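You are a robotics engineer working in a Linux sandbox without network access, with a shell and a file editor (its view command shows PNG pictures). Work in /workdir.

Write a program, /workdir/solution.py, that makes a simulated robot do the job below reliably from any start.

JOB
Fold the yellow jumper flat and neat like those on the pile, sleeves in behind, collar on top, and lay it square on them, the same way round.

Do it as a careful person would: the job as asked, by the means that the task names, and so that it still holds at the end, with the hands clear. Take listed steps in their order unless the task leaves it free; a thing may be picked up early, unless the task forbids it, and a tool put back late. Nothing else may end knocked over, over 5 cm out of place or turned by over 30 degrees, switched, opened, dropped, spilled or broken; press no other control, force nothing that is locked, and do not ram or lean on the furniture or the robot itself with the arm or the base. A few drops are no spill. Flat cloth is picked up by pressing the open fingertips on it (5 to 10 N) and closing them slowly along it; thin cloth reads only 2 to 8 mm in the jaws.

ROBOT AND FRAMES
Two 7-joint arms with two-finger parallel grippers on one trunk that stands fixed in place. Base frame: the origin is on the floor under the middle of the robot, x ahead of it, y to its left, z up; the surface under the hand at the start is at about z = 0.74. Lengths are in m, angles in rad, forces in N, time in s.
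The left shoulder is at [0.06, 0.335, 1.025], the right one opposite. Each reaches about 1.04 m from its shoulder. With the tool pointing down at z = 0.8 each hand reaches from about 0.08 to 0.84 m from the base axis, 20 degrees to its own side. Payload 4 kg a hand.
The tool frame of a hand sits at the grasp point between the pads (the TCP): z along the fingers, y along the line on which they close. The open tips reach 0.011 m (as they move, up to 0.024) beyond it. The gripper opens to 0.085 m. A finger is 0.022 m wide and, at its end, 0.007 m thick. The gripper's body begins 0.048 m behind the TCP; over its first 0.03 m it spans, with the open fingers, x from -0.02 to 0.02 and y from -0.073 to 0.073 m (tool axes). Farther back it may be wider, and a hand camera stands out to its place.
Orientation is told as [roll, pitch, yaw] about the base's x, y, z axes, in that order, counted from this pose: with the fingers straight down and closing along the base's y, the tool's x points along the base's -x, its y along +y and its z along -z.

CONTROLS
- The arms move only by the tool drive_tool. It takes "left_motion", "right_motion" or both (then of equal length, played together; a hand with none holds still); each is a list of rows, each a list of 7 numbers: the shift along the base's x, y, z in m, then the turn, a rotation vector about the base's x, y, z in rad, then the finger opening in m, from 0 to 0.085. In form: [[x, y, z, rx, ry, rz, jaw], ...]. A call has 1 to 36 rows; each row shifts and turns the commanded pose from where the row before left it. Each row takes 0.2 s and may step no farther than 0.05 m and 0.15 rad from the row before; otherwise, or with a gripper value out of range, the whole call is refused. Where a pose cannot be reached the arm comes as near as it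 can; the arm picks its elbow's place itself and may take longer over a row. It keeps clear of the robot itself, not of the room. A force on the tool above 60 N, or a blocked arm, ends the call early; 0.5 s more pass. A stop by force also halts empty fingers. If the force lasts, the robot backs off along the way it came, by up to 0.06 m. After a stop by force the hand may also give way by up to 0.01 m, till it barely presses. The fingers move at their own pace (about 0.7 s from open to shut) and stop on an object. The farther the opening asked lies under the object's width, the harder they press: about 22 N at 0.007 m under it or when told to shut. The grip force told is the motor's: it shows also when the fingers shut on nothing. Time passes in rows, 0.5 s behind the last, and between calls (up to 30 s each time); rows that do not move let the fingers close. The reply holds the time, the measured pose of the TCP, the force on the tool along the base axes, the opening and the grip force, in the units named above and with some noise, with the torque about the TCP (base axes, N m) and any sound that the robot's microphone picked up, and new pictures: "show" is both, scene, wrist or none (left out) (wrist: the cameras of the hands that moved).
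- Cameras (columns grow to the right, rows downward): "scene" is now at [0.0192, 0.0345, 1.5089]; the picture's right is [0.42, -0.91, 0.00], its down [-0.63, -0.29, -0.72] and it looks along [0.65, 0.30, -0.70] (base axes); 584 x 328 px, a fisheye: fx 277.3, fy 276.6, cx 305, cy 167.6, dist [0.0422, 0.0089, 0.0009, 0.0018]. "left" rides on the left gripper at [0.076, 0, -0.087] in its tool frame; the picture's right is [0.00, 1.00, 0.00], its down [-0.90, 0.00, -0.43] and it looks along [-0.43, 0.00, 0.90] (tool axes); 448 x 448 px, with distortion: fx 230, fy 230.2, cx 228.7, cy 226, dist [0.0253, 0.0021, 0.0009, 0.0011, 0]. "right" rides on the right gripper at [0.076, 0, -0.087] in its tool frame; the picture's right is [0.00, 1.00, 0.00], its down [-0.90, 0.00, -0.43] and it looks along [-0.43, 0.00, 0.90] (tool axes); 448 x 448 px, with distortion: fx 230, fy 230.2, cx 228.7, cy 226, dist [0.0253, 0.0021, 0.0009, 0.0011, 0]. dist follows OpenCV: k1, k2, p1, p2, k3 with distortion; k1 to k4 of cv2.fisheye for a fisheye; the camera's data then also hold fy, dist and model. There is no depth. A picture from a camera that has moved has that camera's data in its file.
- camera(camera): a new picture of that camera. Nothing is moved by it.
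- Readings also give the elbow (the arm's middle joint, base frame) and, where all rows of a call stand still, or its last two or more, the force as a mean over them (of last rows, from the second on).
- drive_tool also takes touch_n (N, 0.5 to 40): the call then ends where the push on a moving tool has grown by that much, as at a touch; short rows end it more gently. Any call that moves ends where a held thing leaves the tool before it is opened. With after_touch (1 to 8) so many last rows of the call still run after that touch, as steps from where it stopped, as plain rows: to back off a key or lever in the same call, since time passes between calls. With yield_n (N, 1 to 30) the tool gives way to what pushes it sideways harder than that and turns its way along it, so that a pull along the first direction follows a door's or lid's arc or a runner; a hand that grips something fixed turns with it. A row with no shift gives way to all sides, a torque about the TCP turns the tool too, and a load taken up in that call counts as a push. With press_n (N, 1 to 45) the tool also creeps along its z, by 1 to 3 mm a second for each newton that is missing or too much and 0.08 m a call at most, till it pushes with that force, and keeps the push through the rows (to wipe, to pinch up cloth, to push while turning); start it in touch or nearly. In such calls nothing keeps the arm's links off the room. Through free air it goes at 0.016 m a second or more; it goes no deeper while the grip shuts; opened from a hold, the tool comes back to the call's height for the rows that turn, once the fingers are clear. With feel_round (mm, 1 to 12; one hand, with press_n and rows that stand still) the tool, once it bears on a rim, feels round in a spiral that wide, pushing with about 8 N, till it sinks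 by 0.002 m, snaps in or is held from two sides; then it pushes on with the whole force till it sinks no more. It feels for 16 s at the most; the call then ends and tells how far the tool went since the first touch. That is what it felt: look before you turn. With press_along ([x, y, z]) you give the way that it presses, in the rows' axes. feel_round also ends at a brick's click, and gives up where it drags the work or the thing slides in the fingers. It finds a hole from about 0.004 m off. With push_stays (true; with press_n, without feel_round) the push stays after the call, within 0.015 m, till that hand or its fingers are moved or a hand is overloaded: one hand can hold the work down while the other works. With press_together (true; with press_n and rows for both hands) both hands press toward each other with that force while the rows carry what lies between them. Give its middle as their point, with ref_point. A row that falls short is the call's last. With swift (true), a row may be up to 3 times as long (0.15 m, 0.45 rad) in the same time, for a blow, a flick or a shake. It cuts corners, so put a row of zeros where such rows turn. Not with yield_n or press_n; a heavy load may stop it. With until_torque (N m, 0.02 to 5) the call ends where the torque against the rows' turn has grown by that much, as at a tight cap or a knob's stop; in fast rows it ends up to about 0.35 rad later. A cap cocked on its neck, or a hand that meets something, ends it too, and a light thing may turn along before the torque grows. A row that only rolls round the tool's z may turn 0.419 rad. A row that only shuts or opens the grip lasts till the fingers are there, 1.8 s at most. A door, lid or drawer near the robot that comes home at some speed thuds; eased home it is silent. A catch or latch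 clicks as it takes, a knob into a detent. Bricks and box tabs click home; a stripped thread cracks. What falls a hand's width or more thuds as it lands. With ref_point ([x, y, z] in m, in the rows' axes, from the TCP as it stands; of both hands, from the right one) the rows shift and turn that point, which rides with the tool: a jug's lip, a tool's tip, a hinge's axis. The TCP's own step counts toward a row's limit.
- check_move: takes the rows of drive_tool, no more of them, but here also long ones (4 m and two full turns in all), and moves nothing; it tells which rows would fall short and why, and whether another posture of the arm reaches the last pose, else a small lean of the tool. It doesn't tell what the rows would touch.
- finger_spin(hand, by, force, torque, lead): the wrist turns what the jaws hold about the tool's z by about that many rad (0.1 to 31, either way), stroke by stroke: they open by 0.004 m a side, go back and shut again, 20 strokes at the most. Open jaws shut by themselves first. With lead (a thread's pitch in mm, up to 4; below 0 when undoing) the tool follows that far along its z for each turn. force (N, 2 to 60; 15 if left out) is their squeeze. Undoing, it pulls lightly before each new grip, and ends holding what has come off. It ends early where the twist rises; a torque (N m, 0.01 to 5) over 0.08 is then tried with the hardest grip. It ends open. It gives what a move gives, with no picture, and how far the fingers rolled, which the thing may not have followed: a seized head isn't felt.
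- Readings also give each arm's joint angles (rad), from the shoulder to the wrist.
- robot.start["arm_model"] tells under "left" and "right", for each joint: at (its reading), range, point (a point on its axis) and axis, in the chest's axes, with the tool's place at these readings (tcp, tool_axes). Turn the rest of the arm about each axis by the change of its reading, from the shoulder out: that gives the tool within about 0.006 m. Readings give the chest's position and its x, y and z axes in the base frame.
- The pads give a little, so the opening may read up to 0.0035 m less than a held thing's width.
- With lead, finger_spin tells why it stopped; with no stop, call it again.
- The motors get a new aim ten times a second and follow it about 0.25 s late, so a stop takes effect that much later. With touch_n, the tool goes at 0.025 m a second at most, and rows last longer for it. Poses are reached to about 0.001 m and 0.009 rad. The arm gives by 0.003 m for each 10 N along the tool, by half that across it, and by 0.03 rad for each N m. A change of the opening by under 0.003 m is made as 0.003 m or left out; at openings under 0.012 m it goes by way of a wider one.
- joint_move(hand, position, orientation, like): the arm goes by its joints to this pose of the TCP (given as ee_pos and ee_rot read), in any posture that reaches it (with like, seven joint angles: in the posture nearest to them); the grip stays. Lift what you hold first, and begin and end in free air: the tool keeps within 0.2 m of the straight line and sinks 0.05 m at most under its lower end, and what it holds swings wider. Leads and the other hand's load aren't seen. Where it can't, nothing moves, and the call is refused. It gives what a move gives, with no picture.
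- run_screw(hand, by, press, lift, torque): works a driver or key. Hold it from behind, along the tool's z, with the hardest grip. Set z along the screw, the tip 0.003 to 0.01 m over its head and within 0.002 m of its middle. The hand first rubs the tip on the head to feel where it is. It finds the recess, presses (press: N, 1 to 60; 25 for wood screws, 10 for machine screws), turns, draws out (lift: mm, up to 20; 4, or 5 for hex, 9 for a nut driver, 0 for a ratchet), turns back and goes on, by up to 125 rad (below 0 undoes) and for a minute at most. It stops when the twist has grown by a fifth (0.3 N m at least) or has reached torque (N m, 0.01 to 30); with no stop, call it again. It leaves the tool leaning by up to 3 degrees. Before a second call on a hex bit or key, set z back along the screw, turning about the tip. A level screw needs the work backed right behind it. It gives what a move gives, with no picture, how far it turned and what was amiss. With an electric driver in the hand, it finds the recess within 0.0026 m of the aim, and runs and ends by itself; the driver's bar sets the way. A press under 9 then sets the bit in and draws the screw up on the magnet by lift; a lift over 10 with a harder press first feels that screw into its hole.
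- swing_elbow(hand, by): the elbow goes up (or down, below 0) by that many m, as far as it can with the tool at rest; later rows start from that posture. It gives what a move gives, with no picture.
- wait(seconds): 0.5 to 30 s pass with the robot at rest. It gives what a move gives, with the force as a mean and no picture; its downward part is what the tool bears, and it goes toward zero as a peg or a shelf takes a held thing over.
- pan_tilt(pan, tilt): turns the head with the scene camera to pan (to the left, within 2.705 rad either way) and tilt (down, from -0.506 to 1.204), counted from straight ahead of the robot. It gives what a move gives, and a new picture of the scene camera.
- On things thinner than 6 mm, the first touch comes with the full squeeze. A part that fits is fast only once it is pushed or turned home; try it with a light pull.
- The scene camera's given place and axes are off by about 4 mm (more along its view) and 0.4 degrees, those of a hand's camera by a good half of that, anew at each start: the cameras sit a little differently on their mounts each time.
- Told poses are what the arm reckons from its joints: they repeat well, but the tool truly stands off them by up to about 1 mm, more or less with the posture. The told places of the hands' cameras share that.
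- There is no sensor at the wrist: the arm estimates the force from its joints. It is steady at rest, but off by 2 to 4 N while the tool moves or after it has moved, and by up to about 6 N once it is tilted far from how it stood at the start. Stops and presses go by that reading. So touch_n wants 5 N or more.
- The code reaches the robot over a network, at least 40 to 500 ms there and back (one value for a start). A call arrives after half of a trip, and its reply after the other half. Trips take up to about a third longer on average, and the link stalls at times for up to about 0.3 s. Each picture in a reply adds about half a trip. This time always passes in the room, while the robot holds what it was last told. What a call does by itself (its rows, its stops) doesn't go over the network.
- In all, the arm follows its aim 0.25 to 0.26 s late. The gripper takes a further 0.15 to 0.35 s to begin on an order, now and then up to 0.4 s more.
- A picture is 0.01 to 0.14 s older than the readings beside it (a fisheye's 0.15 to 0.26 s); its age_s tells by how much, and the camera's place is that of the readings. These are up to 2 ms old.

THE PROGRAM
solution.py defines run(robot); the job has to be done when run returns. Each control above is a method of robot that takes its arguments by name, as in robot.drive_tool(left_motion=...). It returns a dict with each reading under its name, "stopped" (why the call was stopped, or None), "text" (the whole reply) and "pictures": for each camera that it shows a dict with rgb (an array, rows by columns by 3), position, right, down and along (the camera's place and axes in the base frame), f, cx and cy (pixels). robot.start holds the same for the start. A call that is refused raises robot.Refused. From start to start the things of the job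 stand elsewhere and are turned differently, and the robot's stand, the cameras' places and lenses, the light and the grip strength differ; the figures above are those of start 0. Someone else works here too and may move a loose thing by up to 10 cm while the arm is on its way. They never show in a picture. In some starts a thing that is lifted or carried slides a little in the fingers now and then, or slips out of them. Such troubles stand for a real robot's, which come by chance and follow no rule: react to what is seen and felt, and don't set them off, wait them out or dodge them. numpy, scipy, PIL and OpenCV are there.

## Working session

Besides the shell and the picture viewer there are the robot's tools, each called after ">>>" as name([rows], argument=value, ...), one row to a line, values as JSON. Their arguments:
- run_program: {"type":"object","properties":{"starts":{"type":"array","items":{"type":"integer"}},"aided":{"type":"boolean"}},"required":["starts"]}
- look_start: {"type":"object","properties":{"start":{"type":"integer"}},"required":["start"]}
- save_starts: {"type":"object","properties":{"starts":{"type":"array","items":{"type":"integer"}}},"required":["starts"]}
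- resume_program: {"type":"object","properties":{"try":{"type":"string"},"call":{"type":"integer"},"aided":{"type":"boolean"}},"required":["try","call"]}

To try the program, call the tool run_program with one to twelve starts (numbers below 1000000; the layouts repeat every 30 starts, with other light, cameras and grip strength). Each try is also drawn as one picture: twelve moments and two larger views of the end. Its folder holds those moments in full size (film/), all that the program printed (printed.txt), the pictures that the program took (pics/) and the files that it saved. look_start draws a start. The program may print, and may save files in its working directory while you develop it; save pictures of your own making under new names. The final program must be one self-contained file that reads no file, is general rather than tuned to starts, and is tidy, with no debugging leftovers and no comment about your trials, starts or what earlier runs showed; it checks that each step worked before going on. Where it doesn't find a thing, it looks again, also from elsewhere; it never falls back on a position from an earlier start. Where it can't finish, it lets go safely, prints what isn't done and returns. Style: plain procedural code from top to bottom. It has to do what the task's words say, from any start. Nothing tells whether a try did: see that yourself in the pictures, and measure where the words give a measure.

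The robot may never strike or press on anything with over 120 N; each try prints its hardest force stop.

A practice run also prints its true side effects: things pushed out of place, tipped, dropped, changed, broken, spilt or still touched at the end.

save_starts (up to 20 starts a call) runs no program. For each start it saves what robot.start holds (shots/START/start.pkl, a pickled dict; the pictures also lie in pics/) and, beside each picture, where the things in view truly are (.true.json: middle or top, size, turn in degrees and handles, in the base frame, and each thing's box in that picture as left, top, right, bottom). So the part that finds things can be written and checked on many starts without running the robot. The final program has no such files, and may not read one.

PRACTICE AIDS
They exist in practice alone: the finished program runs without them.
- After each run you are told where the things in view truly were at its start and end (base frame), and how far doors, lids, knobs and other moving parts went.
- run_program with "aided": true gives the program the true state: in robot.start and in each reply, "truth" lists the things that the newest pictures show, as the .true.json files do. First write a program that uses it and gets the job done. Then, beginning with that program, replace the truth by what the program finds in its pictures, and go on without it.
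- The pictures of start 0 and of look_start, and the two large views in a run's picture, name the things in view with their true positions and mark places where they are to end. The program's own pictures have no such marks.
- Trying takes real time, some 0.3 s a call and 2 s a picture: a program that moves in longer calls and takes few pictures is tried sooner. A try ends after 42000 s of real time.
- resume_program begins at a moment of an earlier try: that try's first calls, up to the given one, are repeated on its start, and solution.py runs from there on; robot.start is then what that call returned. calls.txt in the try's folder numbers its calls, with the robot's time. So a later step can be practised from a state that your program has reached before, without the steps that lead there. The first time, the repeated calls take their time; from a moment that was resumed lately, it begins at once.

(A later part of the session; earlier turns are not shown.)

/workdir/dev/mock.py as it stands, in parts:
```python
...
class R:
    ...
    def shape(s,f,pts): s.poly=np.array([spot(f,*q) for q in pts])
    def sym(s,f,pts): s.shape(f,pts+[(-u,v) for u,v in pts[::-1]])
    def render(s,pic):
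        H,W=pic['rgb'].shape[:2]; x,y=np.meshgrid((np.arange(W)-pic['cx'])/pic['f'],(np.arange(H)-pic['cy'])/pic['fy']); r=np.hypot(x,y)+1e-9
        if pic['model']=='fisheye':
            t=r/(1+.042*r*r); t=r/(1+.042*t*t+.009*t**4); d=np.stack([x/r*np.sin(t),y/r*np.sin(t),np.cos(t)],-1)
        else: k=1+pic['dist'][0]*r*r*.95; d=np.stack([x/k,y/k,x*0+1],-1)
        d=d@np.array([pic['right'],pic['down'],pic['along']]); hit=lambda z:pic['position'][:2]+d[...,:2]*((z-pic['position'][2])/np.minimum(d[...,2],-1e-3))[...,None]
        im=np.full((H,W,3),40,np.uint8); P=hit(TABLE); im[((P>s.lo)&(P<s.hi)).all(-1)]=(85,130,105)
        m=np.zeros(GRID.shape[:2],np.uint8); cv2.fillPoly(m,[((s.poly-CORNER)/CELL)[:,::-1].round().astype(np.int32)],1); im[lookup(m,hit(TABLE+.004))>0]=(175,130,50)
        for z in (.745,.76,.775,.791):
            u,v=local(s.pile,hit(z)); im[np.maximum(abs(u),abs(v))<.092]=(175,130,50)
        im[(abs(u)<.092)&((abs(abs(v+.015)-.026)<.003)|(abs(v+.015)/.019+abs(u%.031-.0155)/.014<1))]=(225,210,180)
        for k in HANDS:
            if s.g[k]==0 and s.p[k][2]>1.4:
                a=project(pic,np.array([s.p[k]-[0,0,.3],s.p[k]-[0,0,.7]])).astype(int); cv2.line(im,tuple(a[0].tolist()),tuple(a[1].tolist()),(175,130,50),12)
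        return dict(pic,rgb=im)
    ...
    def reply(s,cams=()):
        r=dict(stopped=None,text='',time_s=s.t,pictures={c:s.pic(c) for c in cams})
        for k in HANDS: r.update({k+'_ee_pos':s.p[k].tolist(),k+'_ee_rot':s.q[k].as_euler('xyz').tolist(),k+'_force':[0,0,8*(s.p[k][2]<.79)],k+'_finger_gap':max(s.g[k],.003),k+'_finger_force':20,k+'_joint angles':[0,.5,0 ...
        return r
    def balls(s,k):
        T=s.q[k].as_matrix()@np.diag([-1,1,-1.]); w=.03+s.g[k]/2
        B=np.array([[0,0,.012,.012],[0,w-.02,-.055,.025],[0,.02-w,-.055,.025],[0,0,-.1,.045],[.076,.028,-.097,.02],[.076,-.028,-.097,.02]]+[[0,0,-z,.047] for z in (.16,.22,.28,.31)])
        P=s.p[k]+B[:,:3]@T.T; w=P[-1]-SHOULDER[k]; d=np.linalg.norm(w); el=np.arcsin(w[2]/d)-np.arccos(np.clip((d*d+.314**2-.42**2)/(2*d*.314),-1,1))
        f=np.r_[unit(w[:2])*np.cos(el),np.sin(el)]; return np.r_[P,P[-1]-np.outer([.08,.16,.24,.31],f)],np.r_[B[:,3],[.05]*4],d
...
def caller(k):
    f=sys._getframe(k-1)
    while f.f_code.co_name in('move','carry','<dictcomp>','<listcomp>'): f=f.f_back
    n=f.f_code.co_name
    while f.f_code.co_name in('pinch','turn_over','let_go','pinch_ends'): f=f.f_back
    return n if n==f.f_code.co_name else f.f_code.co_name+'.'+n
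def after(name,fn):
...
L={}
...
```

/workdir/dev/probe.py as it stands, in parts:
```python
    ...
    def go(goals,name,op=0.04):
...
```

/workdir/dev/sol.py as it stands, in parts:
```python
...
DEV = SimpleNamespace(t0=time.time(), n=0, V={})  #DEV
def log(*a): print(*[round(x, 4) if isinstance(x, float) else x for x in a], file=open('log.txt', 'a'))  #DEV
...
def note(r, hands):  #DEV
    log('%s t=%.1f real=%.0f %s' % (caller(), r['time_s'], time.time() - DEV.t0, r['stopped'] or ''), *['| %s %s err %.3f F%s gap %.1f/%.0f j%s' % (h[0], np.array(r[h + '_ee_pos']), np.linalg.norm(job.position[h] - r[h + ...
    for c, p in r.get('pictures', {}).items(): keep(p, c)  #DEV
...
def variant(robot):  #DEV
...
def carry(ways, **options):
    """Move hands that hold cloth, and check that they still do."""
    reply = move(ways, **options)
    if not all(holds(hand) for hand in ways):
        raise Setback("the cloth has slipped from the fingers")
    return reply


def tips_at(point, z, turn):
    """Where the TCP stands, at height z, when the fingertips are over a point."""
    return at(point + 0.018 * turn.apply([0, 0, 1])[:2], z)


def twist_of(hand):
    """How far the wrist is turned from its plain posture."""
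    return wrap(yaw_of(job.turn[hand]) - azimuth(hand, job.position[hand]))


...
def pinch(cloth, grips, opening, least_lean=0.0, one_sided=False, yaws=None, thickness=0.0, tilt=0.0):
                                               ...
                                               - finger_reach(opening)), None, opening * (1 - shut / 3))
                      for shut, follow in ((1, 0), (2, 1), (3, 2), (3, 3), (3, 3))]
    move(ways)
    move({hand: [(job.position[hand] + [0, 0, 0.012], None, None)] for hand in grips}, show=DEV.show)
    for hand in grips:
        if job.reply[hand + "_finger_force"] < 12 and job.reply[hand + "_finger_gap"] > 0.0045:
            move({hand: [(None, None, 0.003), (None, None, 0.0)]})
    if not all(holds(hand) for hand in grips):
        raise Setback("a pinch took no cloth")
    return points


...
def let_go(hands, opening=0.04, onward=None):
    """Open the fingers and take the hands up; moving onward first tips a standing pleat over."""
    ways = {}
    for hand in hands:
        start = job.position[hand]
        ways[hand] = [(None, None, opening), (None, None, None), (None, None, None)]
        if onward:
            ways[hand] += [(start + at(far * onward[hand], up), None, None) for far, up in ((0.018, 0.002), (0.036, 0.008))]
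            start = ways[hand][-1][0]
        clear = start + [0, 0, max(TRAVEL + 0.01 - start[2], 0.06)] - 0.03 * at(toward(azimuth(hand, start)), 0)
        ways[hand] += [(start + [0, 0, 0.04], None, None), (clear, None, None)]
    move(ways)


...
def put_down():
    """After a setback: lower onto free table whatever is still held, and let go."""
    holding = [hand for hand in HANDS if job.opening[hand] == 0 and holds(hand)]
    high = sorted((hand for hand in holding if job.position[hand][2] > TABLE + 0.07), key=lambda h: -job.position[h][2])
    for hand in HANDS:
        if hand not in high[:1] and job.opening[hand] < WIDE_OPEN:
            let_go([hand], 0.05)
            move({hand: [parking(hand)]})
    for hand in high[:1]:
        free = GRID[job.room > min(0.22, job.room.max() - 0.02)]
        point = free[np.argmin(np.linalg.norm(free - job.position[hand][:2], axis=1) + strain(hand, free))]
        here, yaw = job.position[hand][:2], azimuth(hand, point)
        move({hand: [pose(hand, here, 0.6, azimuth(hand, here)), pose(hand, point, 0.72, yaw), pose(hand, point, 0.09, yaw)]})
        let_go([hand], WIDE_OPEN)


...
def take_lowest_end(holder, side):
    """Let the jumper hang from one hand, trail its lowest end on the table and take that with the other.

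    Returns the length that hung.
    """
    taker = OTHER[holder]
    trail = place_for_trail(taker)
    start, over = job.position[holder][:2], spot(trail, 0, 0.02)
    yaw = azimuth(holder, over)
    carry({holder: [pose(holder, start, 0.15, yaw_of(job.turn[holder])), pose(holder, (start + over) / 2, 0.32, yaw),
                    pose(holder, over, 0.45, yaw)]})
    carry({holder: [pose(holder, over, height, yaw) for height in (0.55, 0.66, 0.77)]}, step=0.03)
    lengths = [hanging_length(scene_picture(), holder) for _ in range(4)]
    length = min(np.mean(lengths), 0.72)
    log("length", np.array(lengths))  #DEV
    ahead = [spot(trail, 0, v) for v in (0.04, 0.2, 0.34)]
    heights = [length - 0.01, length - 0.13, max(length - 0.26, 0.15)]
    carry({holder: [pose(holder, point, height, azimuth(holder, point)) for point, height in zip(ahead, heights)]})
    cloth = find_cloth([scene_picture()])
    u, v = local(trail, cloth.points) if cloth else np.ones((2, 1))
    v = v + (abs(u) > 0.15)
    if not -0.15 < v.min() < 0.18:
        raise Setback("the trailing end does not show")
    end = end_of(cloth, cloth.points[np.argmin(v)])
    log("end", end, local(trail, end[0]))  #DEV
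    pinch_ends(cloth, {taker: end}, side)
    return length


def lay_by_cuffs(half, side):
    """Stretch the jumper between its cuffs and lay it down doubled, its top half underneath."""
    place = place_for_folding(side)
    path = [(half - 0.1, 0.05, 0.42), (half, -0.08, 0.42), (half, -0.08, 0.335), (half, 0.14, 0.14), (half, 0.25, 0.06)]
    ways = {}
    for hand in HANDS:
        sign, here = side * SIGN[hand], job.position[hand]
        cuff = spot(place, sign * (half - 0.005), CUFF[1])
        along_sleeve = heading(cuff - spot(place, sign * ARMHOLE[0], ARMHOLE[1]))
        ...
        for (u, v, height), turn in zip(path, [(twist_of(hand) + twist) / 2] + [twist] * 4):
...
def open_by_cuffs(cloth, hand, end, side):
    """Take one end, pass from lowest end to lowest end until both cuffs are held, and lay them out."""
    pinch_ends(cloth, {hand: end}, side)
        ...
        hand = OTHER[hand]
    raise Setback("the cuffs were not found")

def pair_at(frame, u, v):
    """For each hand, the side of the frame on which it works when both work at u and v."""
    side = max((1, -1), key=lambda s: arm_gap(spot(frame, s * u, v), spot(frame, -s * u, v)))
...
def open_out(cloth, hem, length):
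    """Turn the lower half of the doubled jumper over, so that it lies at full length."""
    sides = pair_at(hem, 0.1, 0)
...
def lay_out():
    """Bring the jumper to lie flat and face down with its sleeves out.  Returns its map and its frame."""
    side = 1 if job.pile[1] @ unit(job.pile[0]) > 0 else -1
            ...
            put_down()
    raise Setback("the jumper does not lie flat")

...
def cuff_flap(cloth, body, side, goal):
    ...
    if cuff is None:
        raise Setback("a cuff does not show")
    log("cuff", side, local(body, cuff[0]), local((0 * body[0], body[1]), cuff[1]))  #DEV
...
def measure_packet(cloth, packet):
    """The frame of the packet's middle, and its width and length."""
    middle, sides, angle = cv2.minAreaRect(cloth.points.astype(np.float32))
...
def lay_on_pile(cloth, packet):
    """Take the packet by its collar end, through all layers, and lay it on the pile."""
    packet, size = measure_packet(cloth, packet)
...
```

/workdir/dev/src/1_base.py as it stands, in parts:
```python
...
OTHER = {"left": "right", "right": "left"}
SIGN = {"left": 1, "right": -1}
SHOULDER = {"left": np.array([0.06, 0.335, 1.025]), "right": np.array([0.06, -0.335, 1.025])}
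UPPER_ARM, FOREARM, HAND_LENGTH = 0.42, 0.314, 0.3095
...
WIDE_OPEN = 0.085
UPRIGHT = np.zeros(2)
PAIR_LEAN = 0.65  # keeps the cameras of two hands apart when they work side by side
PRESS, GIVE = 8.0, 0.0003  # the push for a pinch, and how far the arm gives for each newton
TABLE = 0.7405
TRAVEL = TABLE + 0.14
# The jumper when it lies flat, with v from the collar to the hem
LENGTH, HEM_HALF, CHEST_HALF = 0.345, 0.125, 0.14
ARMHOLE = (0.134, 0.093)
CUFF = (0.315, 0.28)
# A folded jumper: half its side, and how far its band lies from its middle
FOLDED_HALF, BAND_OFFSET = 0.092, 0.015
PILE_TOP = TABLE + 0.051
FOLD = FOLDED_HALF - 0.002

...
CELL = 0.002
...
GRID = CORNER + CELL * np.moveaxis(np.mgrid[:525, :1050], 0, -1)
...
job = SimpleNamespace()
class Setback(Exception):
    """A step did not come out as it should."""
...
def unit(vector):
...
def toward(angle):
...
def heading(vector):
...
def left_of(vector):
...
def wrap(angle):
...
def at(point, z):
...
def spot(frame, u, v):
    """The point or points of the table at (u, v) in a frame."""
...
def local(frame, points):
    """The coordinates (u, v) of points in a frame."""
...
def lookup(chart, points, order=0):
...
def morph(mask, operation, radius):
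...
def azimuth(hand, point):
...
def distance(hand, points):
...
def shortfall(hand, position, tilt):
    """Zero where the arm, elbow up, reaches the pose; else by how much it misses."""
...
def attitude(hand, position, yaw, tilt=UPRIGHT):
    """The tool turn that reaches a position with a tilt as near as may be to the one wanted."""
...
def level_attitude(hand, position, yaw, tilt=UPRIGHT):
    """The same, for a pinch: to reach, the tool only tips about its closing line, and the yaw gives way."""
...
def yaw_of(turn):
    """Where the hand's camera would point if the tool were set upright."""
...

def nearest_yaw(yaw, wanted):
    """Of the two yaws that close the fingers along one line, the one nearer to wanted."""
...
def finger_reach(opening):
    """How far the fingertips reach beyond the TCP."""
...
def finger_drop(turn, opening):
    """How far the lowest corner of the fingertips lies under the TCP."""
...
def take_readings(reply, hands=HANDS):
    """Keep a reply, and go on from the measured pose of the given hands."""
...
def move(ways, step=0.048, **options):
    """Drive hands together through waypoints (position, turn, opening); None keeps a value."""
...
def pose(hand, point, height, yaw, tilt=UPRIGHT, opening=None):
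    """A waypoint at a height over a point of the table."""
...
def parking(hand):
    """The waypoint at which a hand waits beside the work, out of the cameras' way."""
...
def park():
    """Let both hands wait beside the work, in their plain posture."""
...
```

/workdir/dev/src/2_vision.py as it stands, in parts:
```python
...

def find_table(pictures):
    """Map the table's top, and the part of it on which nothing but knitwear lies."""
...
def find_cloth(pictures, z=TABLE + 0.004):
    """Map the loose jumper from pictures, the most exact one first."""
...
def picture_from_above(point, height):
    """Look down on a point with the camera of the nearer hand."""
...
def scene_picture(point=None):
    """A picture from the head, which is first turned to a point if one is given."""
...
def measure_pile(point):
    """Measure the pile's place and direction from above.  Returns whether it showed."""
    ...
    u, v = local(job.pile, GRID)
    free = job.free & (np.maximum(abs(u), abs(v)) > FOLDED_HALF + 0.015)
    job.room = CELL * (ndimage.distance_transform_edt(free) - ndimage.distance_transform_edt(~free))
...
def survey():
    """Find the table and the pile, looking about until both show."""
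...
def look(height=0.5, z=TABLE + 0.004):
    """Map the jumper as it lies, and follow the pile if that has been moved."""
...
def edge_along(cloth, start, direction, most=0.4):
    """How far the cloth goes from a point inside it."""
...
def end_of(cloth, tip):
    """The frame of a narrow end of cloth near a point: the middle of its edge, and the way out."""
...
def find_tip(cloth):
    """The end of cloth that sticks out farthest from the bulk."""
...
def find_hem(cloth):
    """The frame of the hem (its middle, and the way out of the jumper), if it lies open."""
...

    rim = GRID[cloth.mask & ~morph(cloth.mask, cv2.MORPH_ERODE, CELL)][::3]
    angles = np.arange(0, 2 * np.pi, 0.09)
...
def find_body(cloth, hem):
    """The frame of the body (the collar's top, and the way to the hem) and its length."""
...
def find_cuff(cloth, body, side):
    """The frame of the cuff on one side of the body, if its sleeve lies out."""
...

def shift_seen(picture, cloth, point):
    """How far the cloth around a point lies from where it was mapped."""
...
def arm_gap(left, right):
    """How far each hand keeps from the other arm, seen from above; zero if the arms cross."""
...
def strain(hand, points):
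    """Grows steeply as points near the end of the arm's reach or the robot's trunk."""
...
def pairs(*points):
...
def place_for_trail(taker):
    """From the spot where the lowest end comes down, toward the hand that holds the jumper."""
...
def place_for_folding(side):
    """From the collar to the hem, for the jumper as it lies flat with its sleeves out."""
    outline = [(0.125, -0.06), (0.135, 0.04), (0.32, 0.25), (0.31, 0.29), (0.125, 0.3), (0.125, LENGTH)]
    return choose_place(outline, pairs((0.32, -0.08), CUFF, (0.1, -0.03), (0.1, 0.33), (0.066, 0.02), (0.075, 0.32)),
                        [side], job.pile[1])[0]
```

```bash
cd /workdir; python3 - <<'E'
s=open('dev/src/1_base.py').read()
s=s.replace('''PAIR_LEAN = 0.65  # keeps the cameras of two hands apart when they work side by side
PRESS, GIVE = 8.0, 0.0003  # the push for a pinch, and how far the arm gives for each newton''','''PRESS, GIVE = 8.0, 0.00045  # the push for a pinch, and how far the hand gives for each newton''')
s=s.replace('''LENGTH, HEM_HALF, CHEST_HALF = 0.345, 0.125, 0.14
ARMHOLE = (0.134, 0.093)
CUFF = (0.315, 0.28)''','''LENGTH, HEM_HALF, CHEST_HALF = 0.365, 0.125, 0.145
SHOULDER_POINT, ARMHOLE, CUFF = (0.128, 0.04), (0.134, 0.1), (0.315, 0.28)''')
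s=s.replace('''FOLDED_HALF, BAND_OFFSET = 0.092, 0.015
PILE_TOP = TABLE + 0.051
FOLD = FOLDED_HALF - 0.002''','''FOLDED_HALF, BAND_OFFSET = 0.085, 0.015
PILE_TOP = TABLE + 0.051''')
s=s.replace('''def nearest_yaw(''','''def clearance(poses):
    """The least distance between the middle lines of the two arms, each with a position and a turn."""
    lines = []
    for hand in HANDS:
        position, turn = poses[hand][:2]
        wrist = position + turn.apply([0, 0, HAND_LENGTH])
        span, way = np.linalg.norm(wrist - SHOULDER[hand]), unit(wrist - SHOULDER[hand])
        along = (span ** 2 + UPPER_ARM ** 2 - FOREARM ** 2) / (2 * span)
        elbow = SHOULDER[hand] + along * way + np.sqrt(max(UPPER_ARM ** 2 - along ** 2, 0)) * unit([0, 0, 1] - way[2] * way)
        lines.append(np.linspace([position, wrist, elbow], [wrist, elbow, SHOULDER[hand]], 12).reshape(-1, 3))
    return np.linalg.norm(lines[0][:, None] - lines[1], axis=-1).min()


def nearest_yaw(''')
open('dev/src/1_base.py','w').write(s)
s=open('dev/src/2_vision.py').read()
s=s.replace('FOLDED_HALF + 0.015','FOLDED_HALF + 0.018')
s=s.replace('''def shift_seen(''','''def rim_of(cloth):
    return cloth.mask & ~morph(cloth.mask, cv2.MORPH_ERODE, CELL)


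def follow_body(body, before, after):
    """The body's frame in a new map, from the parts of its outline that have kept their shape."""
    u, v = local(body, GRID[rim_of(before)])
    near = abs(u) < CHEST_HALF + 0.01
    u, v = u[near], v[near] - LENGTH / 2
    weights = np.where((abs(u) < 0.06) & (v < -0.15), 4.0, 1.0)  # the collar counts most
    closeness = np.exp(-(CELL * ndimage.distance_transform_edt(~rim_of(after)) / 0.005) ** 2)

    def frame_of(change):
        return spot(body, change[0], LENGTH / 2 + change[1]), toward(heading(body[1]) + change[2] / 0.15)

    def misfit(change):
        return 4 * np.linalg.norm(change) - np.average(lookup(closeness, spot(frame_of(change), u, v), 1), weights=weights)

    change = optimize.brute(misfit, [(-0.016, 0.016)] * 3, Ns=9, finish=None)
    change = optimize.fmin(misfit, change, initial_simplex=change + np.eye(4, 3) * 0.002, disp=False)
    log("body", spot(frame_of(change), 0, -LENGTH / 2), frame_of(change)[1], "moved", change, -misfit(change))  #DEV
    return spot(frame_of(change), 0, -LENGTH / 2), frame_of(change)[1]


def shift_seen(''')
s=s.replace("rim = GRID[cloth.mask & ~morph(cloth.mask, cv2.MORPH_ERODE, CELL)][::3]","rim = GRID[rim_of(cloth)][::3]")
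s=s.replace("pairs((0.32, -0.08), CUFF, (0.1, -0.03), (0.1, 0.33), (0.066, 0.02), (0.075, 0.32))","pairs((0.32, -0.08), CUFF, (0.1, -0.03), (0.1, 0.35), (0.066, 0.04), (0.07, 0.28))")
open('dev/src/2_vision.py','w').write(s)
E
cat > dev/src/3_steps.py <<'E'
# ---------------------------------------------------------------- handling cloth

def holds(hand):
    return job.reply[hand + "_finger_gap"] > 0.0008


def carry(ways, **options):
    """Move hands that hold cloth, and check that they still do."""
    reply = move(ways, **options)
    if not all(holds(hand) for hand in ways):
        raise Setback("the cloth has slipped from the fingers")
    return reply


def twist_of(hand):
    """How far the wrist is turned from its plain posture."""
    return wrap(yaw_of(job.turn[hand]) - azimuth(hand, job.position[hand]))


def tips_over(point, z, turn):
    """Where the TCP stands, at height z, when the fingertips are over a point."""
    return at(point + turn.apply([0, 0, 0.021])[:2], z)


def tips_at(hand, point, height, yaw, tilt=UPRIGHT):
    """The waypoint at which the fingertips are at a height over a point, with room to open a little."""
    turn = attitude(hand, at(point - 0.024 * tilt, TABLE + height + 0.024), yaw, tilt)
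    return tips_over(point, TABLE + height + finger_drop(turn, 0.024), turn), turn, None


def plan_grip(hand, point, line, opening, one_sided=True, tilt=UPRIGHT, yaw=None):
    """A pinch at a point that closes along a line.

    If it is one-sided, one finger stays on the point, and the other one starts
    farther along the line and sweeps the cloth up to it.
    """
    yaw = nearest_yaw(heading(line) + np.pi / 2, azimuth(hand, point) if yaw is None else yaw)
    turn = level_attitude(hand, at(point + one_sided * line * opening / 2, TABLE + 0.05), yaw, tilt - one_sided * 0.03 * line)
    closing = turn.apply([0, 1, 0])[:2]
    return SimpleNamespace(point=point, turn=turn, opening=opening, tilt=tilt, yaw=yaw,
                           sweep=one_sided * np.sign(closing @ line) * closing * opening / 2)


def press_down(hands, force, idle):
    """Bring fingertips that touch, or nearly, to push with a force."""
    for _ in range(4):
        missing = {hand: force + idle[hand + "_force"][2] - job.reply[hand + "_force"][2] for hand in hands}
        if max(map(abs, missing.values())) < 2.2:
            break
        move({hand: [(job.position[hand] - [0, 0, GIVE * missing[hand]], None, None)] for hand in hands})


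def work_fingers(grips, first, last):
    """Close or open pressed fingers along the cloth, between two shares of their grips' openings."""
    ways = {}
    for hand, grip in grips.items():
        # The tips reach out as they close, and they begin a row later than the arm.
        shares = np.linspace(first, last, 4)
        ways[hand] = [(job.position[hand] + at(grip.sweep * (shares[follow] - first), finger_reach(grip.opening * shares[follow])
                                               - finger_reach(grip.opening * first)), None, grip.opening * shares[lead])
                      for lead, follow in ((1, 0), (2, 1), (3, 2), (3, 3), (3, 3))]
    move(ways)


def pinch(cloth, grips):
    """Pinch up cloth by the planned grips, whose points are put right from a close picture."""
    ways = {}
    for hand, grip in grips.items():
        above = tips_over(grip.point + grip.sweep, TABLE + 0.07, grip.turn)
        high = above + [0, 0, 0.07]
        halfway, yaw = (job.position[hand] + high) / 2, yaw_of(grip.turn)
        middle_yaw = azimuth(hand, halfway) + (twist_of(hand) + wrap(yaw - azimuth(hand, above))) / 2
        ways[hand] = [(halfway, attitude(hand, halfway, middle_yaw), grip.opening),
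                      (high, grip.turn, None), (above, None, None)]
    idle = move(ways, show="wrist")
    for hand, grip in grips.items():
        grip.point = grip.point + shift_seen(idle["pictures"][hand], cloth, grip.point)
        z = TABLE + finger_drop(grip.turn, grip.opening) - PRESS * GIVE + 0.001
        ways[hand] = [(tips_over(grip.point + grip.sweep, z + gap, grip.turn), grip.turn, None) for gap in (0.015, 0, 0)]
    move(ways)
    press_down(grips, PRESS, idle)
    work_fingers(grips, 1, 0)
    move({hand: [(job.position[hand] + [0, 0, 0.008], None, None)] for hand in grips}, show=DEV.show)
    for hand in grips:
        if job.reply[hand + "_finger_force"] < 10 and job.reply[hand + "_finger_gap"] > 0.0045:
            move({hand: [(None, None, 0.003), (None, None, 0.0)]})
    log("GRIP", *["%s %.1f lean %.2f yaw off %.2f" % (h[0], 1000 * job.reply[h + "_finger_gap"], np.arccos(g.turn.as_matrix()[2, 2]), wrap(yaw_of(g.turn) - g.yaw)) for h, g in grips.items()])  #DEV
    if not all(holds(hand) for hand in grips):
        raise Setback("a pinch took no cloth")


def let_go(hands, opening=0.04, onward=None):
    """Open the fingers and take the hands up; moving onward first tips a standing pleat over."""
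    ways = {}
    for hand in hands:
        start = job.position[hand]
        ways[hand] = [(None, None, opening), (None, None, None), (None, None, None)]
        if onward:
            ways[hand] += [(start + at(far * onward[hand], up), None, None) for far, up in ((0.016, 0.003), (0.03, 0.012))]
            start = ways[hand][-1][0]
        clear = at(start[:2] + job.turn[hand].apply([0, 0, 0.04])[:2], max(TRAVEL + 0.01, start[2] + 0.06))
        ways[hand] += [(start + [0, 0, 0.04], None, None), (clear, None, None)]
    move(ways)


def page_turn(hand, grip, start, goal, floor, roll):
    """The waypoints that take a pinched edge from start over to goal, like a page.

    The hand rolls forward on the way, so that the edge falls the right way.
    """
    travel, yaw = goal - start, yaw_of(grip.turn)
    way = []
    for angle in (0.6, 1.2, 1.8, 2.4, np.pi):
        share = (1 - np.cos(angle)) / 2
        way.append(tips_at(hand, start + share * travel, 0.005 + floor * share + 0.4 * np.linalg.norm(travel) * np.sin(angle),
                           yaw + 2 * share * wrap(grip.yaw - yaw), grip.tilt - roll * share * unit(travel)))
    return way


def turn_over(cloth, grips, travels, floor=0.0, roll=0.5):
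    """Pinch edges, turn them over by their travels, and let them go."""
    pinch(cloth, grips)
    carry({hand: page_turn(hand, grip, grip.point, grip.point + travels[hand], floor, roll) for hand, grip in grips.items()},
          show=DEV.scene)
    let_go(list(grips), 0.022, {hand: unit(travel) for hand, travel in travels.items()})


def put_down():
    """After a setback: lower onto free table whatever is still held, and let go."""
    holding = [hand for hand in HANDS if job.opening[hand] == 0 and holds(hand)]
    high = sorted((hand for hand in holding if job.position[hand][2] > TABLE + 0.07), key=lambda h: -job.position[h][2])
    for hand in HANDS:
        if hand not in high[:1] and job.opening[hand] < WIDE_OPEN:
            let_go([hand], 0.03)
            move({hand: [parking(hand)]})
    for hand in high[:1]:
        free = GRID[job.room > min(0.22, job.room.max() - 0.02)]
        point = free[np.argmin(np.linalg.norm(free - job.position[hand][:2], axis=1) + strain(hand, free))]
        here, yaw = job.position[hand][:2], azimuth(hand, point)
        move({hand: [pose(hand, here, 0.6, azimuth(hand, here)), pose(hand, point, 0.72, yaw), pose(hand, point, 0.09, yaw)]})
        let_go([hand], WIDE_OPEN)


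# ---------------------------------------------------------------- opening the jumper

def pinch_end(cloth, hand, end, side):
    """Pinch across a narrow end, and note how the hand is turned to it."""
    tip, axis = end
    most = 0.9 * (distance(hand, tip) < 0.68)
    yaw = azimuth(hand, tip) + np.clip(wrap(heading(side * axis) - azimuth(hand, tip)), -most, most)
    pinch(cloth, {hand: plan_grip(hand, spot(end, 0, -0.02), left_of(axis), 0.056, False, yaw=yaw)})
    job.end_yaw[hand] = yaw_of(job.turn[hand]) - heading(axis)


def take_lowest_end(holder, side):
    """Let the jumper hang from one hand, trail its lowest end on the table and take that with the other.

    Returns whether it hung as long as it does from cuff to cuff.
    """
    taker = OTHER[holder]
    trail = place_for_trail(taker)
    start, over = job.position[holder][:2], spot(trail, 0, 0.02)
    yaw = azimuth(holder, over)
    carry({holder: [pose(holder, start, 0.15, yaw_of(job.turn[holder])), pose(holder, (start + over) / 2, 0.32, yaw),
                    pose(holder, over, 0.45, yaw)]})
    for length in (0.72, 0.5):
        ahead = [spot(trail, 0, v) for v in (0.02, 0.02, 0.02, 0.04, 0.2, 0.34)]
        heights = length + np.array([-0.17, -0.06, 0.05, -0.01, -0.13, -0.26])
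        way = [pose(holder, point, height, azimuth(holder, point)) for point, height in zip(ahead, heights)]
        carry({holder: way[:3]}, step=0.03)
        carry({holder: way[3:]})
        cloth = find_cloth([scene_picture()])
        u, v = local(trail, cloth.points) if cloth else np.ones((2, 1))
        v = v + (abs(u) > 0.15)
        log("trail", length, v.min())  #DEV
        if v.min() < 0.2:
            pinch_end(cloth, taker, end_of(cloth, cloth.points[np.argmin(v)]), side)
            return length > 0.7 and v.min() < 0.07
    raise Setback("the trailing end does not show")


def lay_by_cuffs(side, half=0.32):
    """Stretch the jumper between its cuffs and lay it down doubled, its top half underneath."""
    place = job.place
    path = [(half - 0.1, 0.05, 0.42), (half, -0.08, 0.42), (half, -0.08, 0.335), (half, 0.14, 0.14), (half, 0.25, 0.06)]
    ways = {}
    for hand in HANDS:
        sign, here = side * SIGN[hand], job.position[hand]
        cuff = spot(place, sign * (half - 0.005), CUFF[1])
        along_sleeve = heading(cuff - spot(place, sign * ARMHOLE[0], ARMHOLE[1]))
        twist = np.clip(wrap(along_sleeve + job.end_yaw[hand] - azimuth(hand, cuff)), -2.0, 2.0)
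        ways[hand] = [pose(hand, here[:2], max(here[2] - TABLE, 0.2), yaw_of(job.turn[hand]))]
        for (u, v, height), turn in zip(path, [(twist_of(hand) + twist) / 2] + [twist] * 4):
            point = spot(place, sign * u, v)
            ways[hand].append(pose(hand, point, height, azimuth(hand, point) + turn))
        ways[hand].append(tips_at(hand, cuff, 0.004, azimuth(hand, cuff) + twist))
    carry({hand: way[:3] for hand, way in ways.items()}, show=DEV.scene)
    carry({hand: way[3:] for hand, way in ways.items()})
    let_go(HANDS, 0.04)
    job.middle = spot(place, 0, 0.12)


def open_by_cuffs(cloth, hand, end, side):
    """Take one end, pass from lowest end to lowest end until both cuffs are held, and lay them out."""
    job.place = place_for_folding(side)
    pinch_end(cloth, hand, end, side)
    for _ in range(3):
        if take_lowest_end(hand, side):
            return lay_by_cuffs(side)
        move({hand: [pose(hand, job.position[hand][:2], 0.12, yaw_of(job.turn[hand]))]})
        move({hand: [(None, None, WIDE_OPEN), parking(hand)]})
        hand = OTHER[hand]
    raise Setback("the cuffs were not found")


def pair_at(frame, u, v):
    """For each hand, the side of the frame on which it works when both work at u and v."""
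    side = max((1, -1), key=lambda s: arm_gap(spot(frame, s * u, v), spot(frame, -s * u, v)))
    return {hand: side * SIGN[hand] for hand in HANDS}


def plan_edge_grips(frame, points, line, opening, one_sided=True):
    """Two pinches side by side that close along a frame's axis, tipped just enough to keep the hands apart."""
    inward = {hand: -np.sign(local(frame, point)[0]) * left_of(frame[1]) for hand, point in points.items()}
    yaws = {hand: nearest_yaw(heading(inward[hand]), azimuth(hand, points[hand])) for hand in HANDS}
    facing = all(toward(yaws[hand]) @ inward[hand] > 0 for hand in HANDS)
    lean = max(0.2 + 0.03 * facing - np.linalg.norm(points["left"] - points["right"]) - 0.02, 0.01) / 0.26
    return {hand: plan_grip(hand, points[hand], line, opening, one_sided, lean * inward[hand]) for hand in HANDS}


def open_out(cloth, hem, length):
    """Turn the lower half of the doubled jumper over, so that it lies at full length."""
    sides = pair_at(hem, 0.1, 0)
    points = {hand: spot(hem, side * 0.106, -0.026) for hand, side in sides.items()}
    travels = {hand: spot(hem, side * 0.111, -2 * length) - points[hand] for hand, side in sides.items()}
    turn_over(cloth, plan_edge_grips(hem, points, hem[1], 0.038), travels, roll=0.3)


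def lay_out():
    """Bring the jumper to lie flat and face down with its sleeves out.  Returns its map and its frame."""
    side = 1 if job.pile[1] @ unit(job.pile[0]) > 0 else -1
    for _ in range(5):
        try:
            cloth = look()
            hem = find_hem(cloth)
            if hem is not None:
                body, length = find_body(cloth, hem)
                face_up = cloth.white.sum() * CELL ** 2 > 0.002
                log("body", body, length, "white", cloth.white.sum() * CELL ** 2)  #DEV
                spread = all(find_cuff(cloth, (spot(hem, 0, -0.06), -hem[1]) if length < 0.26 else body, s) for s in (1, -1))
                if spread and not face_up and length > 0.3:
                    return cloth, body, length
                if spread and not face_up and 0.14 < length < 0.26:
                    open_out(cloth, hem, length)
                    continue
            end = find_tip(cloth)
            open_by_cuffs(cloth, "left" if end[0][1] > cloth.points[:, 1].mean() else "right", end, side)
        except Setback as setback:
            print(setback); log("SETBACK", setback)
            put_down()
    raise Setback("the jumper does not lie flat")


# ---------------------------------------------------------------- folding

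def work_on(jumper, step, *arguments):
    """Do a step on the flat jumper, again if its pinch misses, and map the jumper after it."""
    for _ in range(3):
        try:
            step(jumper, *arguments)
            done = True
        except Setback as setback:
            print(setback); log("SETBACK", setback)
            put_down()
            done = False
        cloth = look(0.42)
        jumper.body, jumper.cloth = follow_body(jumper.body, jumper.cloth, cloth), cloth
        if done:
            return
    raise Setback("a fold did not work")


def half_widths(jumper, side, levels):
    return np.array([edge_along(jumper.cloth, spot(jumper.body, 0, v), side * left_of(jumper.body[1])) for v in levels])


def fold_line(v):
    """Half the width of the folded body at v; the hem is tucked in a little farther."""
    return np.interp(v, [0.1, LENGTH], DEV.V.get("fold", [FOLDED_HALF - 0.002, FOLDED_HALF - 0.008]))


def effort(hand, grip):
    """How hard it is for a hand to make a grip well."""
    return np.arccos(grip.turn.as_matrix()[2, 2]) + 1.5 * abs(wrap(yaw_of(grip.turn) - grip.yaw)) + 0.1 * distance(hand, grip.point)


def plan_flaps(jumper, side, levels):
    """The grips and travels that fold a side in at one or two levels at once; None if no two hands can."""
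    outward, options = side * left_of(jumper.body[1]), []
    for hands in (HANDS, HANDS[::-1]):
        grips, travels = {}, {}
        for hand, v, edge in zip(hands, levels, half_widths(jumper, side, levels)):
            u = min(edge, CHEST_HALF) - (0.022 if edge < CHEST_HALF + 0.02 else 0.028)
            grips[hand] = plan_grip(hand, spot(jumper.body, side * u, v), outward, 0.036)
            travels[hand] = -2 * max(u - fold_line(v), 0.01) * outward
        ways = {hand: [(at(grip.point + grip.sweep, TABLE + 0.03), grip.turn)]
                + page_turn(hand, grip, grip.point, grip.point + travels[hand], 0, DEV.V.get("roll", 0.5)) for hand, grip in grips.items()}
        room = min(clearance(dict(zip(ways, poses))) for poses in zip(*ways.values())) if len(grips) == 2 else 1
        cost = max(effort(hand, grip) for hand, grip in grips.items())
        log("flaps", side, levels, hands, "room", room, "effort", cost)  #DEV
        if len(grips) == 1 or room > 0.14 and cost < 0.6:
            options.append((cost, grips, travels))
    return min(options, key=lambda option: option[0])[1:] if options else None


def fold_flaps(jumper, side, levels):
    plan = plan_flaps(jumper, side, levels)
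    if plan is None:
        raise Setback("the hands cannot fold this side together")
    turn_over(jumper.cloth, *plan, floor=0.001, roll=DEV.V.get("roll", 0.5))


def trim_side(jumper, side, first, most):
    """Fold in, from v = first down, where a side is still too wide."""
    levels = np.arange(first, jumper.length - 0.02, 0.01)
    for _ in range(most):
        excess = half_widths(jumper, side, levels) - FOLDED_HALF
        log("side", side, 1000 * (excess[::2] + FOLDED_HALF))  #DEV
        if excess.max() < 0.014:
            return
        widest = np.average(levels, weights=np.maximum(excess - excess.max() + 0.012, 0))
        work_on(jumper, fold_flaps, side, [min(widest, jumper.length - DEV.V.get("hem", 0.035))])


def cuff_of(jumper, side):
    cuff = find_cuff(jumper.cloth, jumper.body, side)
    if cuff is None:
        raise Setback("a cuff does not show")
    return spot(cuff, 0, -0.03), cuff[1]


def flip_sleeve(jumper, side):
    """Turn a sleeve over at its root, and lay it taut down and across the back."""
    point, axis = cuff_of(jumper, side)
    root = (spot(jumper.body, side * (2 * fold_line(0) - SHOULDER_POINT[0]), SHOULDER_POINT[1]), jumper.body[1])
    length, across = jumper.sleeves[side], 0.075
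    u, v = local(root, point)
    v = np.clip(v, 0.12, 0.7 * length)
    radius, down = np.sqrt((length - 0.015) ** 2 - v ** 2), np.sqrt(length ** 2 - across ** 2)
    path = [(radius * np.cos(angle), v, 0.9 * radius * np.sin(angle)) for angle in (0.6, 1.2, 1.8, 2.35)]
    path += [(-1.5 * across, down - 0.04, 0.06), (-across, down, 0.007)]
    goal = spot(root, -side * across, down)
    ahead = unit(goal - root[0])
    swing = wrap(heading(ahead) - heading(-axis))
    grips = {hand: plan_grip(hand, point, axis, 0.044, yaw=azimuth(hand, goal) - swing / 2) for hand in HANDS}
    hand = min(HANDS, key=lambda h: effort(h, grips[h]) + strain(h, goal))
    log("sleeve", side, length, local(jumper.body, point), hand, swing)  #DEV
    pinch(jumper.cloth, {hand: grips[hand]})
    yaw = yaw_of(job.turn[hand])
    carry({hand: [tips_at(hand, spot(root, side * u, v), height, yaw + share * swing, -0.4 * share ** 2 * ahead)
                  for (u, v, height), share in zip(path, (0.1, 0.25, 0.4, 0.6, 0.85, 1))]}, show=DEV.scene)
    let_go([hand], 0.024, {hand: ahead})


def fold_sides(jumper):
    """Fold both sides and the sleeves onto the back, to the width of the pile."""
    jumper.sleeves = {side: np.linalg.norm(cuff_of(jumper, side)[0] - spot(jumper.body, side * SHOULDER_POINT[0], SHOULDER_POINT[1]))
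                      for side in (1, -1)}
    for side in (1, -1):
        levels = [ARMHOLE[1], jumper.length - 0.035]
        work_on(jumper, fold_flaps, side, levels if DEV.V.get("pair", 1) and plan_flaps(jumper, side, levels) else levels[:1])
        trim_side(jumper, side, 0.23, 2)
    for side in (1, -1):
        work_on(jumper, flip_sleeve, side)
    for side in (1, -1):
        trim_side(jumper, side, 0.06, 1)


def fold_in_half(jumper):
    """Draw the body near by its shoulders and bring them over onto the hem."""
    cloth, body = jumper.cloth, jumper.body
    middle, axis = (spot(body, 0, LENGTH / 2), body[1]), body[1]
    top, hem = (np.median([edge_along(cloth, spot(middle, u, 0), s * axis) for u in (-0.04, 0, 0.04)]) for s in (-1, 1))
    corners = [edge_along(cloth, spot(middle, 0, hem - 0.025), s * left_of(axis)) for s in (1, -1)]
    off_middle, sides = np.clip((corners[0] - corners[1]) / 2, -0.01, 0.01), pair_at(body, 0.06, 0)
    points, goals, u = {}, {}, DEV.V.get("u", 0.06)
    for hand, side in sides.items():
        v = 0.026 - edge_along(cloth, spot(middle, side * u, 0), -axis)
        points[hand], goals[hand] = spot(middle, side * u, v), spot(middle, off_middle + side * (u + 0.004), hem - top - v + 0.006)
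    grips, roll = plan_edge_grips(body, points, -axis, 0.038), DEV.V.get("roll", 0.5)

    def trouble(draw):
        crease = spot(middle, np.array([-0.08, 0.08]), -draw)
        return 0.3 * draw + 100 * np.maximum(0.05 - lookup(job.room, crease), 0).sum() + sum(
            shortfall(hand, at(point - draw * axis, TABLE + 0.04), grips[hand].tilt + tilt * axis)
            for hand in HANDS for point, tilt in ((points[hand], 0), (goals[hand], -roll)))

    draw = min(np.arange(0, 0.2, 0.02), key=trouble) * DEV.V.get("draw", 1)
    log("top", top, "hem", hem, corners, "draw", draw)  #DEV
    pinch(cloth, grips)
    ways = {}
    for hand, grip in grips.items():
        start = grip.point - draw * axis
        ways[hand] = [tips_at(hand, start, 0.012, yaw_of(grip.turn), grip.tilt)]
        ways[hand] += page_turn(hand, grip, start, start + goals[hand] - points[hand], 0.006, roll)
    carry(ways, show=DEV.scene)
    let_go(HANDS, 0.024, {hand: axis for hand in HANDS})
    job.middle = spot(middle, 0, hem / 2 - draw)


def measure_packet(cloth, axis):
    """The frame of the packet's middle, and its width and length."""
    middle, sides, angle = cv2.minAreaRect(cloth.points.astype(np.float32))
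    turn = wrap(4 * (np.radians(angle) - heading(axis))) / 4
    frame = (np.array(middle), toward(heading(axis) + turn))
    size = np.ptp(local(frame, cloth.points), axis=1)
    log("packet", frame, size, "fill", len(cloth.points) * CELL ** 2 / size.prod())  #DEV
    return frame, size


def lay_on_pile(cloth, axis):
    """Take the packet by its collar end, through all layers, and lay it on the pile."""
    packet, size = measure_packet(cloth, axis)
    kind, axis, sides = DEV.V.get("T", 4), packet[1], pair_at(packet, 0.06, 0.08)
    outward = {hand: side * left_of(axis) for hand, side in sides.items()}
    if kind == 2:
        points = {hand: spot(packet, side * 0.058, edge_along(cloth, spot(packet, side * 0.058, 0), axis) - 0.042)
                  for hand, side in sides.items()}
        grips = plan_edge_grips(packet, points, axis, 0.04)
        pinch(cloth, grips)
    else:
        grips, v = {}, size[1] / 2 - 0.045
        for hand in HANDS:
            edge = spot(packet, 0, v) + edge_along(cloth, spot(packet, 0, v), outward[hand]) * outward[hand]
            if kind == 4:
                grips[hand] = plan_grip(hand, edge - 0.02 * outward[hand], outward[hand], 0.042, False, -0.14 * outward[hand])
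            else:
                grips[hand] = plan_grip(hand, edge - 0.035 * outward[hand], outward[hand], 0.034)
        if kind == 4:
            pinch(cloth, grips)
        else:
            first = max(HANDS, key=lambda hand: effort(hand, grips[hand]))
            for hand in (first, OTHER[first]):
                pinch(cloth, {hand: grips[hand]})
                grips[hand].tilt = -(0.45 if hand == first else 0.2) * outward[hand]
                carry({hand: [tips_at(hand, grips[hand].point, 0.004, yaw_of(job.turn[hand]), grips[hand].tilt)]})
            for hand in HANDS:
                grips[hand].tilt = -0.28 * outward[hand]
    turn, height = wrap(heading(job.pile[1]) - heading(axis)), PILE_TOP - TABLE
    ways = {}
    for hand, grip in grips.items():
        u, v = local(packet, grip.point)
        u += sides[hand] * 0.002
        yaw, drop = yaw_of(job.turn[hand]), v + size[1] / 2
        path = [(packet, v - 0.03, 0.065, 0.3), (packet, v - 0.08, height + drop + 0.04, 0.7), (job.pile, -0.08, height + drop + 0.04, 0.7),
                (job.pile, -0.075, height + drop, 0.7), (job.pile, v - 0.045, height + 0.07, 0.45), (job.pile, v, height + 0.006, 0.0)]
        ways[hand] = []
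        for frame, along, up, pitch in path:
            turned = turn * (frame is job.pile)
            tilt = Rotation.from_euler("z", turned).apply(at(grip.tilt + axis * pitch * (kind != 2), 0))[:2]
            ways[hand].append(tips_at(hand, spot(frame, u, along), up, yaw + turned, tilt))
        grip.sweep = Rotation.from_euler("z", turn).apply(at(grip.sweep, 0))[:2]
    idle = carry({hand: way[:3] for hand, way in ways.items()}, show=DEV.scene)
    carry({hand: way[3:] for hand, way in ways.items()}, show=DEV.show)
    if DEV.V.get("spread", 1):
        move({hand: [(job.position[hand] - [0, 0, 0.005], None, None)] for hand in HANDS})
        press_down(HANDS, 4.0, idle)
        work_fingers(grips, 0, 0.85)
        move({hand: [(job.position[hand] + [0, 0, up], None, None) for up in (0.03, 0.08)] for hand in HANDS})
    else:
        let_go(HANDS, 0.035)


def run(robot):
    job.robot, job.position, job.turn, job.end_yaw = robot, {}, {}, {}
    job.opening = {hand: WIDE_OPEN for hand in HANDS}
    take_readings(robot.start)
    job.middle = (job.position["left"][:2] + job.position["right"][:2]) / 2
    DEV.V = variant(robot); DEV.show, DEV.scene = "wrist", "scene"; log(DEV.V)  #DEV
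    survey()
    try:
        cloth, body, length = lay_out()
        jumper = SimpleNamespace(cloth=cloth, body=body, length=length)
        fold_sides(jumper)
        work_on(jumper, fold_in_half)
        cloth = look(0.3, TABLE + 0.012)
        measure_pile(job.pile[0])
        lay_on_pile(cloth, jumper.body[1])
    except Setback as setback:
        print(setback); log("SETBACK", setback)
        put_down()
    park()
    picture_from_above(job.pile[0], 0.3)
    park()
    print("real", round(time.time() - DEV.t0))  #DEV


E
cat > dev/src/4_var.py <<'E'
VARIANTS = {  #DEV
 21: dict(T=2), 16: dict(T=4), 19: dict(T=5), 6: dict(T=2, pair=0), 12: dict(T=4, pair=0, spread=0), 25: dict(T=5, pair=0, hem=0.06),  #DEV
 18: dict(T=2, draw=0, spread=0), 22: dict(T=5, roll=0.0, pair=0), 1: dict(T=4, roll=0.8), 17: dict(T=5), 27: dict(T=2), 11: dict(T=4)}  #DEV
E
cat > dev/hooks.py <<'E'
def _trail(r,*a): L.update(trail=r); rb.sym(r,[(.022,-.04),(.05,.2),(.05,.3)])
after('place_for_trail',_trail)
after('place_for_folding',lambda r,*a:L.update(body=r))
after('lay_by_cuffs',lambda r,*a:rb.sym(L['body'],[(.125,-.045),(.135,.045),(.335,.275),(.3,.3),(.14,.165)]))
BODY=[(.125,.365),(.145,.15),(.3,.28),(.335,.255),(.128,.04),(.047,0)]
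ZF=[(.08,.365),(.085,.17),(.27,.22),(.29,.19),(.085,.07),(.08,.02),(.047,0)]
ST=[(.08,.365),(.085,.17),(.08,.02),(.047,0)]
def both(): rb.shape(L['body'],L[1]+[(-u,v) for u,v in L[-1][::-1]])
def _oo(r,*a): L[1]=L[-1]=BODY; both()
after('open_out',_oo)
def _ff(r,j,side,lv): L[side]=ZF if lv[-1]>.2 else [(.12,.365)]+ZF[1:]; both()
after('fold_flaps',_ff)
def _fs(r,j,side): L[side]=ST; both()
after('flip_sleeve',_fs)
after('fold_in_half',lambda r,*a:rb.sym((job.middle,L['body'][1]),[(.08,.09),(.085,-.09)]))
E
python3 - <<'E'
s=open('/workdir/dev/mock.py').read()
s=s.replace("w=.03+s.g[k]/2","w=.042+s.g[k]*.36").replace("[0,w-.02,-.055,.025],[0,.02-w,-.055,.025]","[0,w-.02,-.06,.024],[0,.02-w,-.06,.024]").replace("'pinch','turn_over','let_go','pinch_ends'","'pinch','turn_over','let_go','pinch_end','work_fingers','press_down'")
s=s.replace("8*(s.p[k][2]<.79)","8*(s.p[k][2]<.775)").replace("np.maximum(abs(u),abs(v))<.092]","np.maximum(abs(u),abs(v))<.084]").replace("(abs(u)<.092)&","(abs(u)<.084)&")
open('/workdir/dev/mock.py','w').write(s)
E
python3 dev/build.py dev dev/sol.py; cd dev; time (python3 mock.py 21 16 19 6 12 25 & python3 mock.py 18 22 1 17 27 11; wait)
```

```text
real 6
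21 t 238 held 90 far {'open_out.let_go': 0.75, 'fold_flaps.let_go': 0.738, 'flip_sleeve.let_go': 0.762, 'park': 0.734, 'fold_in_half.let_go': 0.766, 'lay_on_pile': 0.736} near {}
real 13
16 t 239 held 90 far {'open_out.let_go': 0.749, 'fold_flaps.let_go': 0.738, 'flip_sleeve.let_go': 0.763, 'park': 0.735, 'fold_in_half.let_go': 0.766} near {}
real 19
19 t 248 held 101 far {'open_out.let_go': 0.749, 'fold_flaps.let_go': 0.738, 'flip_sleeve.let_go': 0.763, 'park': 0.735, 'fold_in_half.let_go': 0.767} near {}
real 26
6 t 258 held 95 far {'open_out.let_go': 0.755, 'fold_flaps.let_go': 0.751, 'flip_sleeve.let_go': 0.766, 'park': 0.738, 'fold_in_half.let_go': 0.769, 'lay_on_pile': 0.739} near {}
real 32
12 t 254 held 89 far {'open_out.let_go': 0.746, 'fold_flaps.let_go': 0.756, 'flip_sleeve.let_go': 0.751, 'fold_in_half.let_go': 0.759} near {}
real 39
25 t 267 held 105 far {'lay_by_cuffs.let_go': 0.734, 'open_out.let_go': 0.749, 'fold_flaps.let_go': 0.761, 'flip_sleeve.let_go': 0.764, 'park': 0.733, 'fold_in_half.let_go': 0.765} near {}
real 6
18 t 237 held 84 far {'open_out.let_go': 0.748, 'flip_sleeve.let_go': 0.764, 'park': 0.736, 'fold_in_half.let_go': 0.75} near {}
real 13
22 t 267 held 105 far {'open_out.let_go': 0.754, 'flip_sleeve.let_go': 0.768, 'park': 0.74, 'lay_on_pile.pinch': 0.728} near {'open_by_cuffs.pinch pile': 0.003, 'open_by_cuffs.work_fingers pile': 0.003}
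real 20
1 t 268 held 96 far {'open_out.let_go': 0.752, 'fold_flaps.let_go': 0.74, 'flip_sleeve.let_go': 0.762, 'park': 0.731, 'fold_in_half.let_go': 0.747} near {}
real 26
17 t 228 held 93 far {'fold_flaps.let_go': 0.731} near {}
real 33
27 t 273 held 93 far {'open_out.let_go': 0.755, 'park': 0.751, 'flip_sleeve.let_go': 0.768, 'fold_in_half.let_go': 0.763} near {}
real 39
11 t 276 held 96 far {'lay_by_cuffs.let_go': 0.731, 'open_out.let_go': 0.752, 'park': 0.746, 'flip_sleeve.let_go': 0.764, 'fold_in_half.let_go': 0.762} near {}/workdir/dev/sol.py:754: RuntimeWarning: invalid value encountered in arccos
  log("GRIP", *["%s %.1f lean %.2f yaw off %.2f" % (h[0], 1000 * job.reply[h + "_finger_gap"], np.arccos(g.turn.as_matrix()[2, 2]), wrap(yaw_of(g.turn) - g.yaw)) for h, g in grips.items()])  #DEV
/workdir/dev/sol.py:754: RuntimeWarning: invalid value encountered in arccos
  log("GRIP", *["%s %.1f lean %.2f yaw off %.2f" % (h[0], 1000 * job.reply[h + "_finger_gap"], np.arccos(g.turn.as_matrix()[2, 2]), wrap(yaw_of(g.turn) - g.yaw)) for h, g in grips.items()])  #DEV

real	0m39.835s
user	1m14.179s
sys	0m4.330s
```

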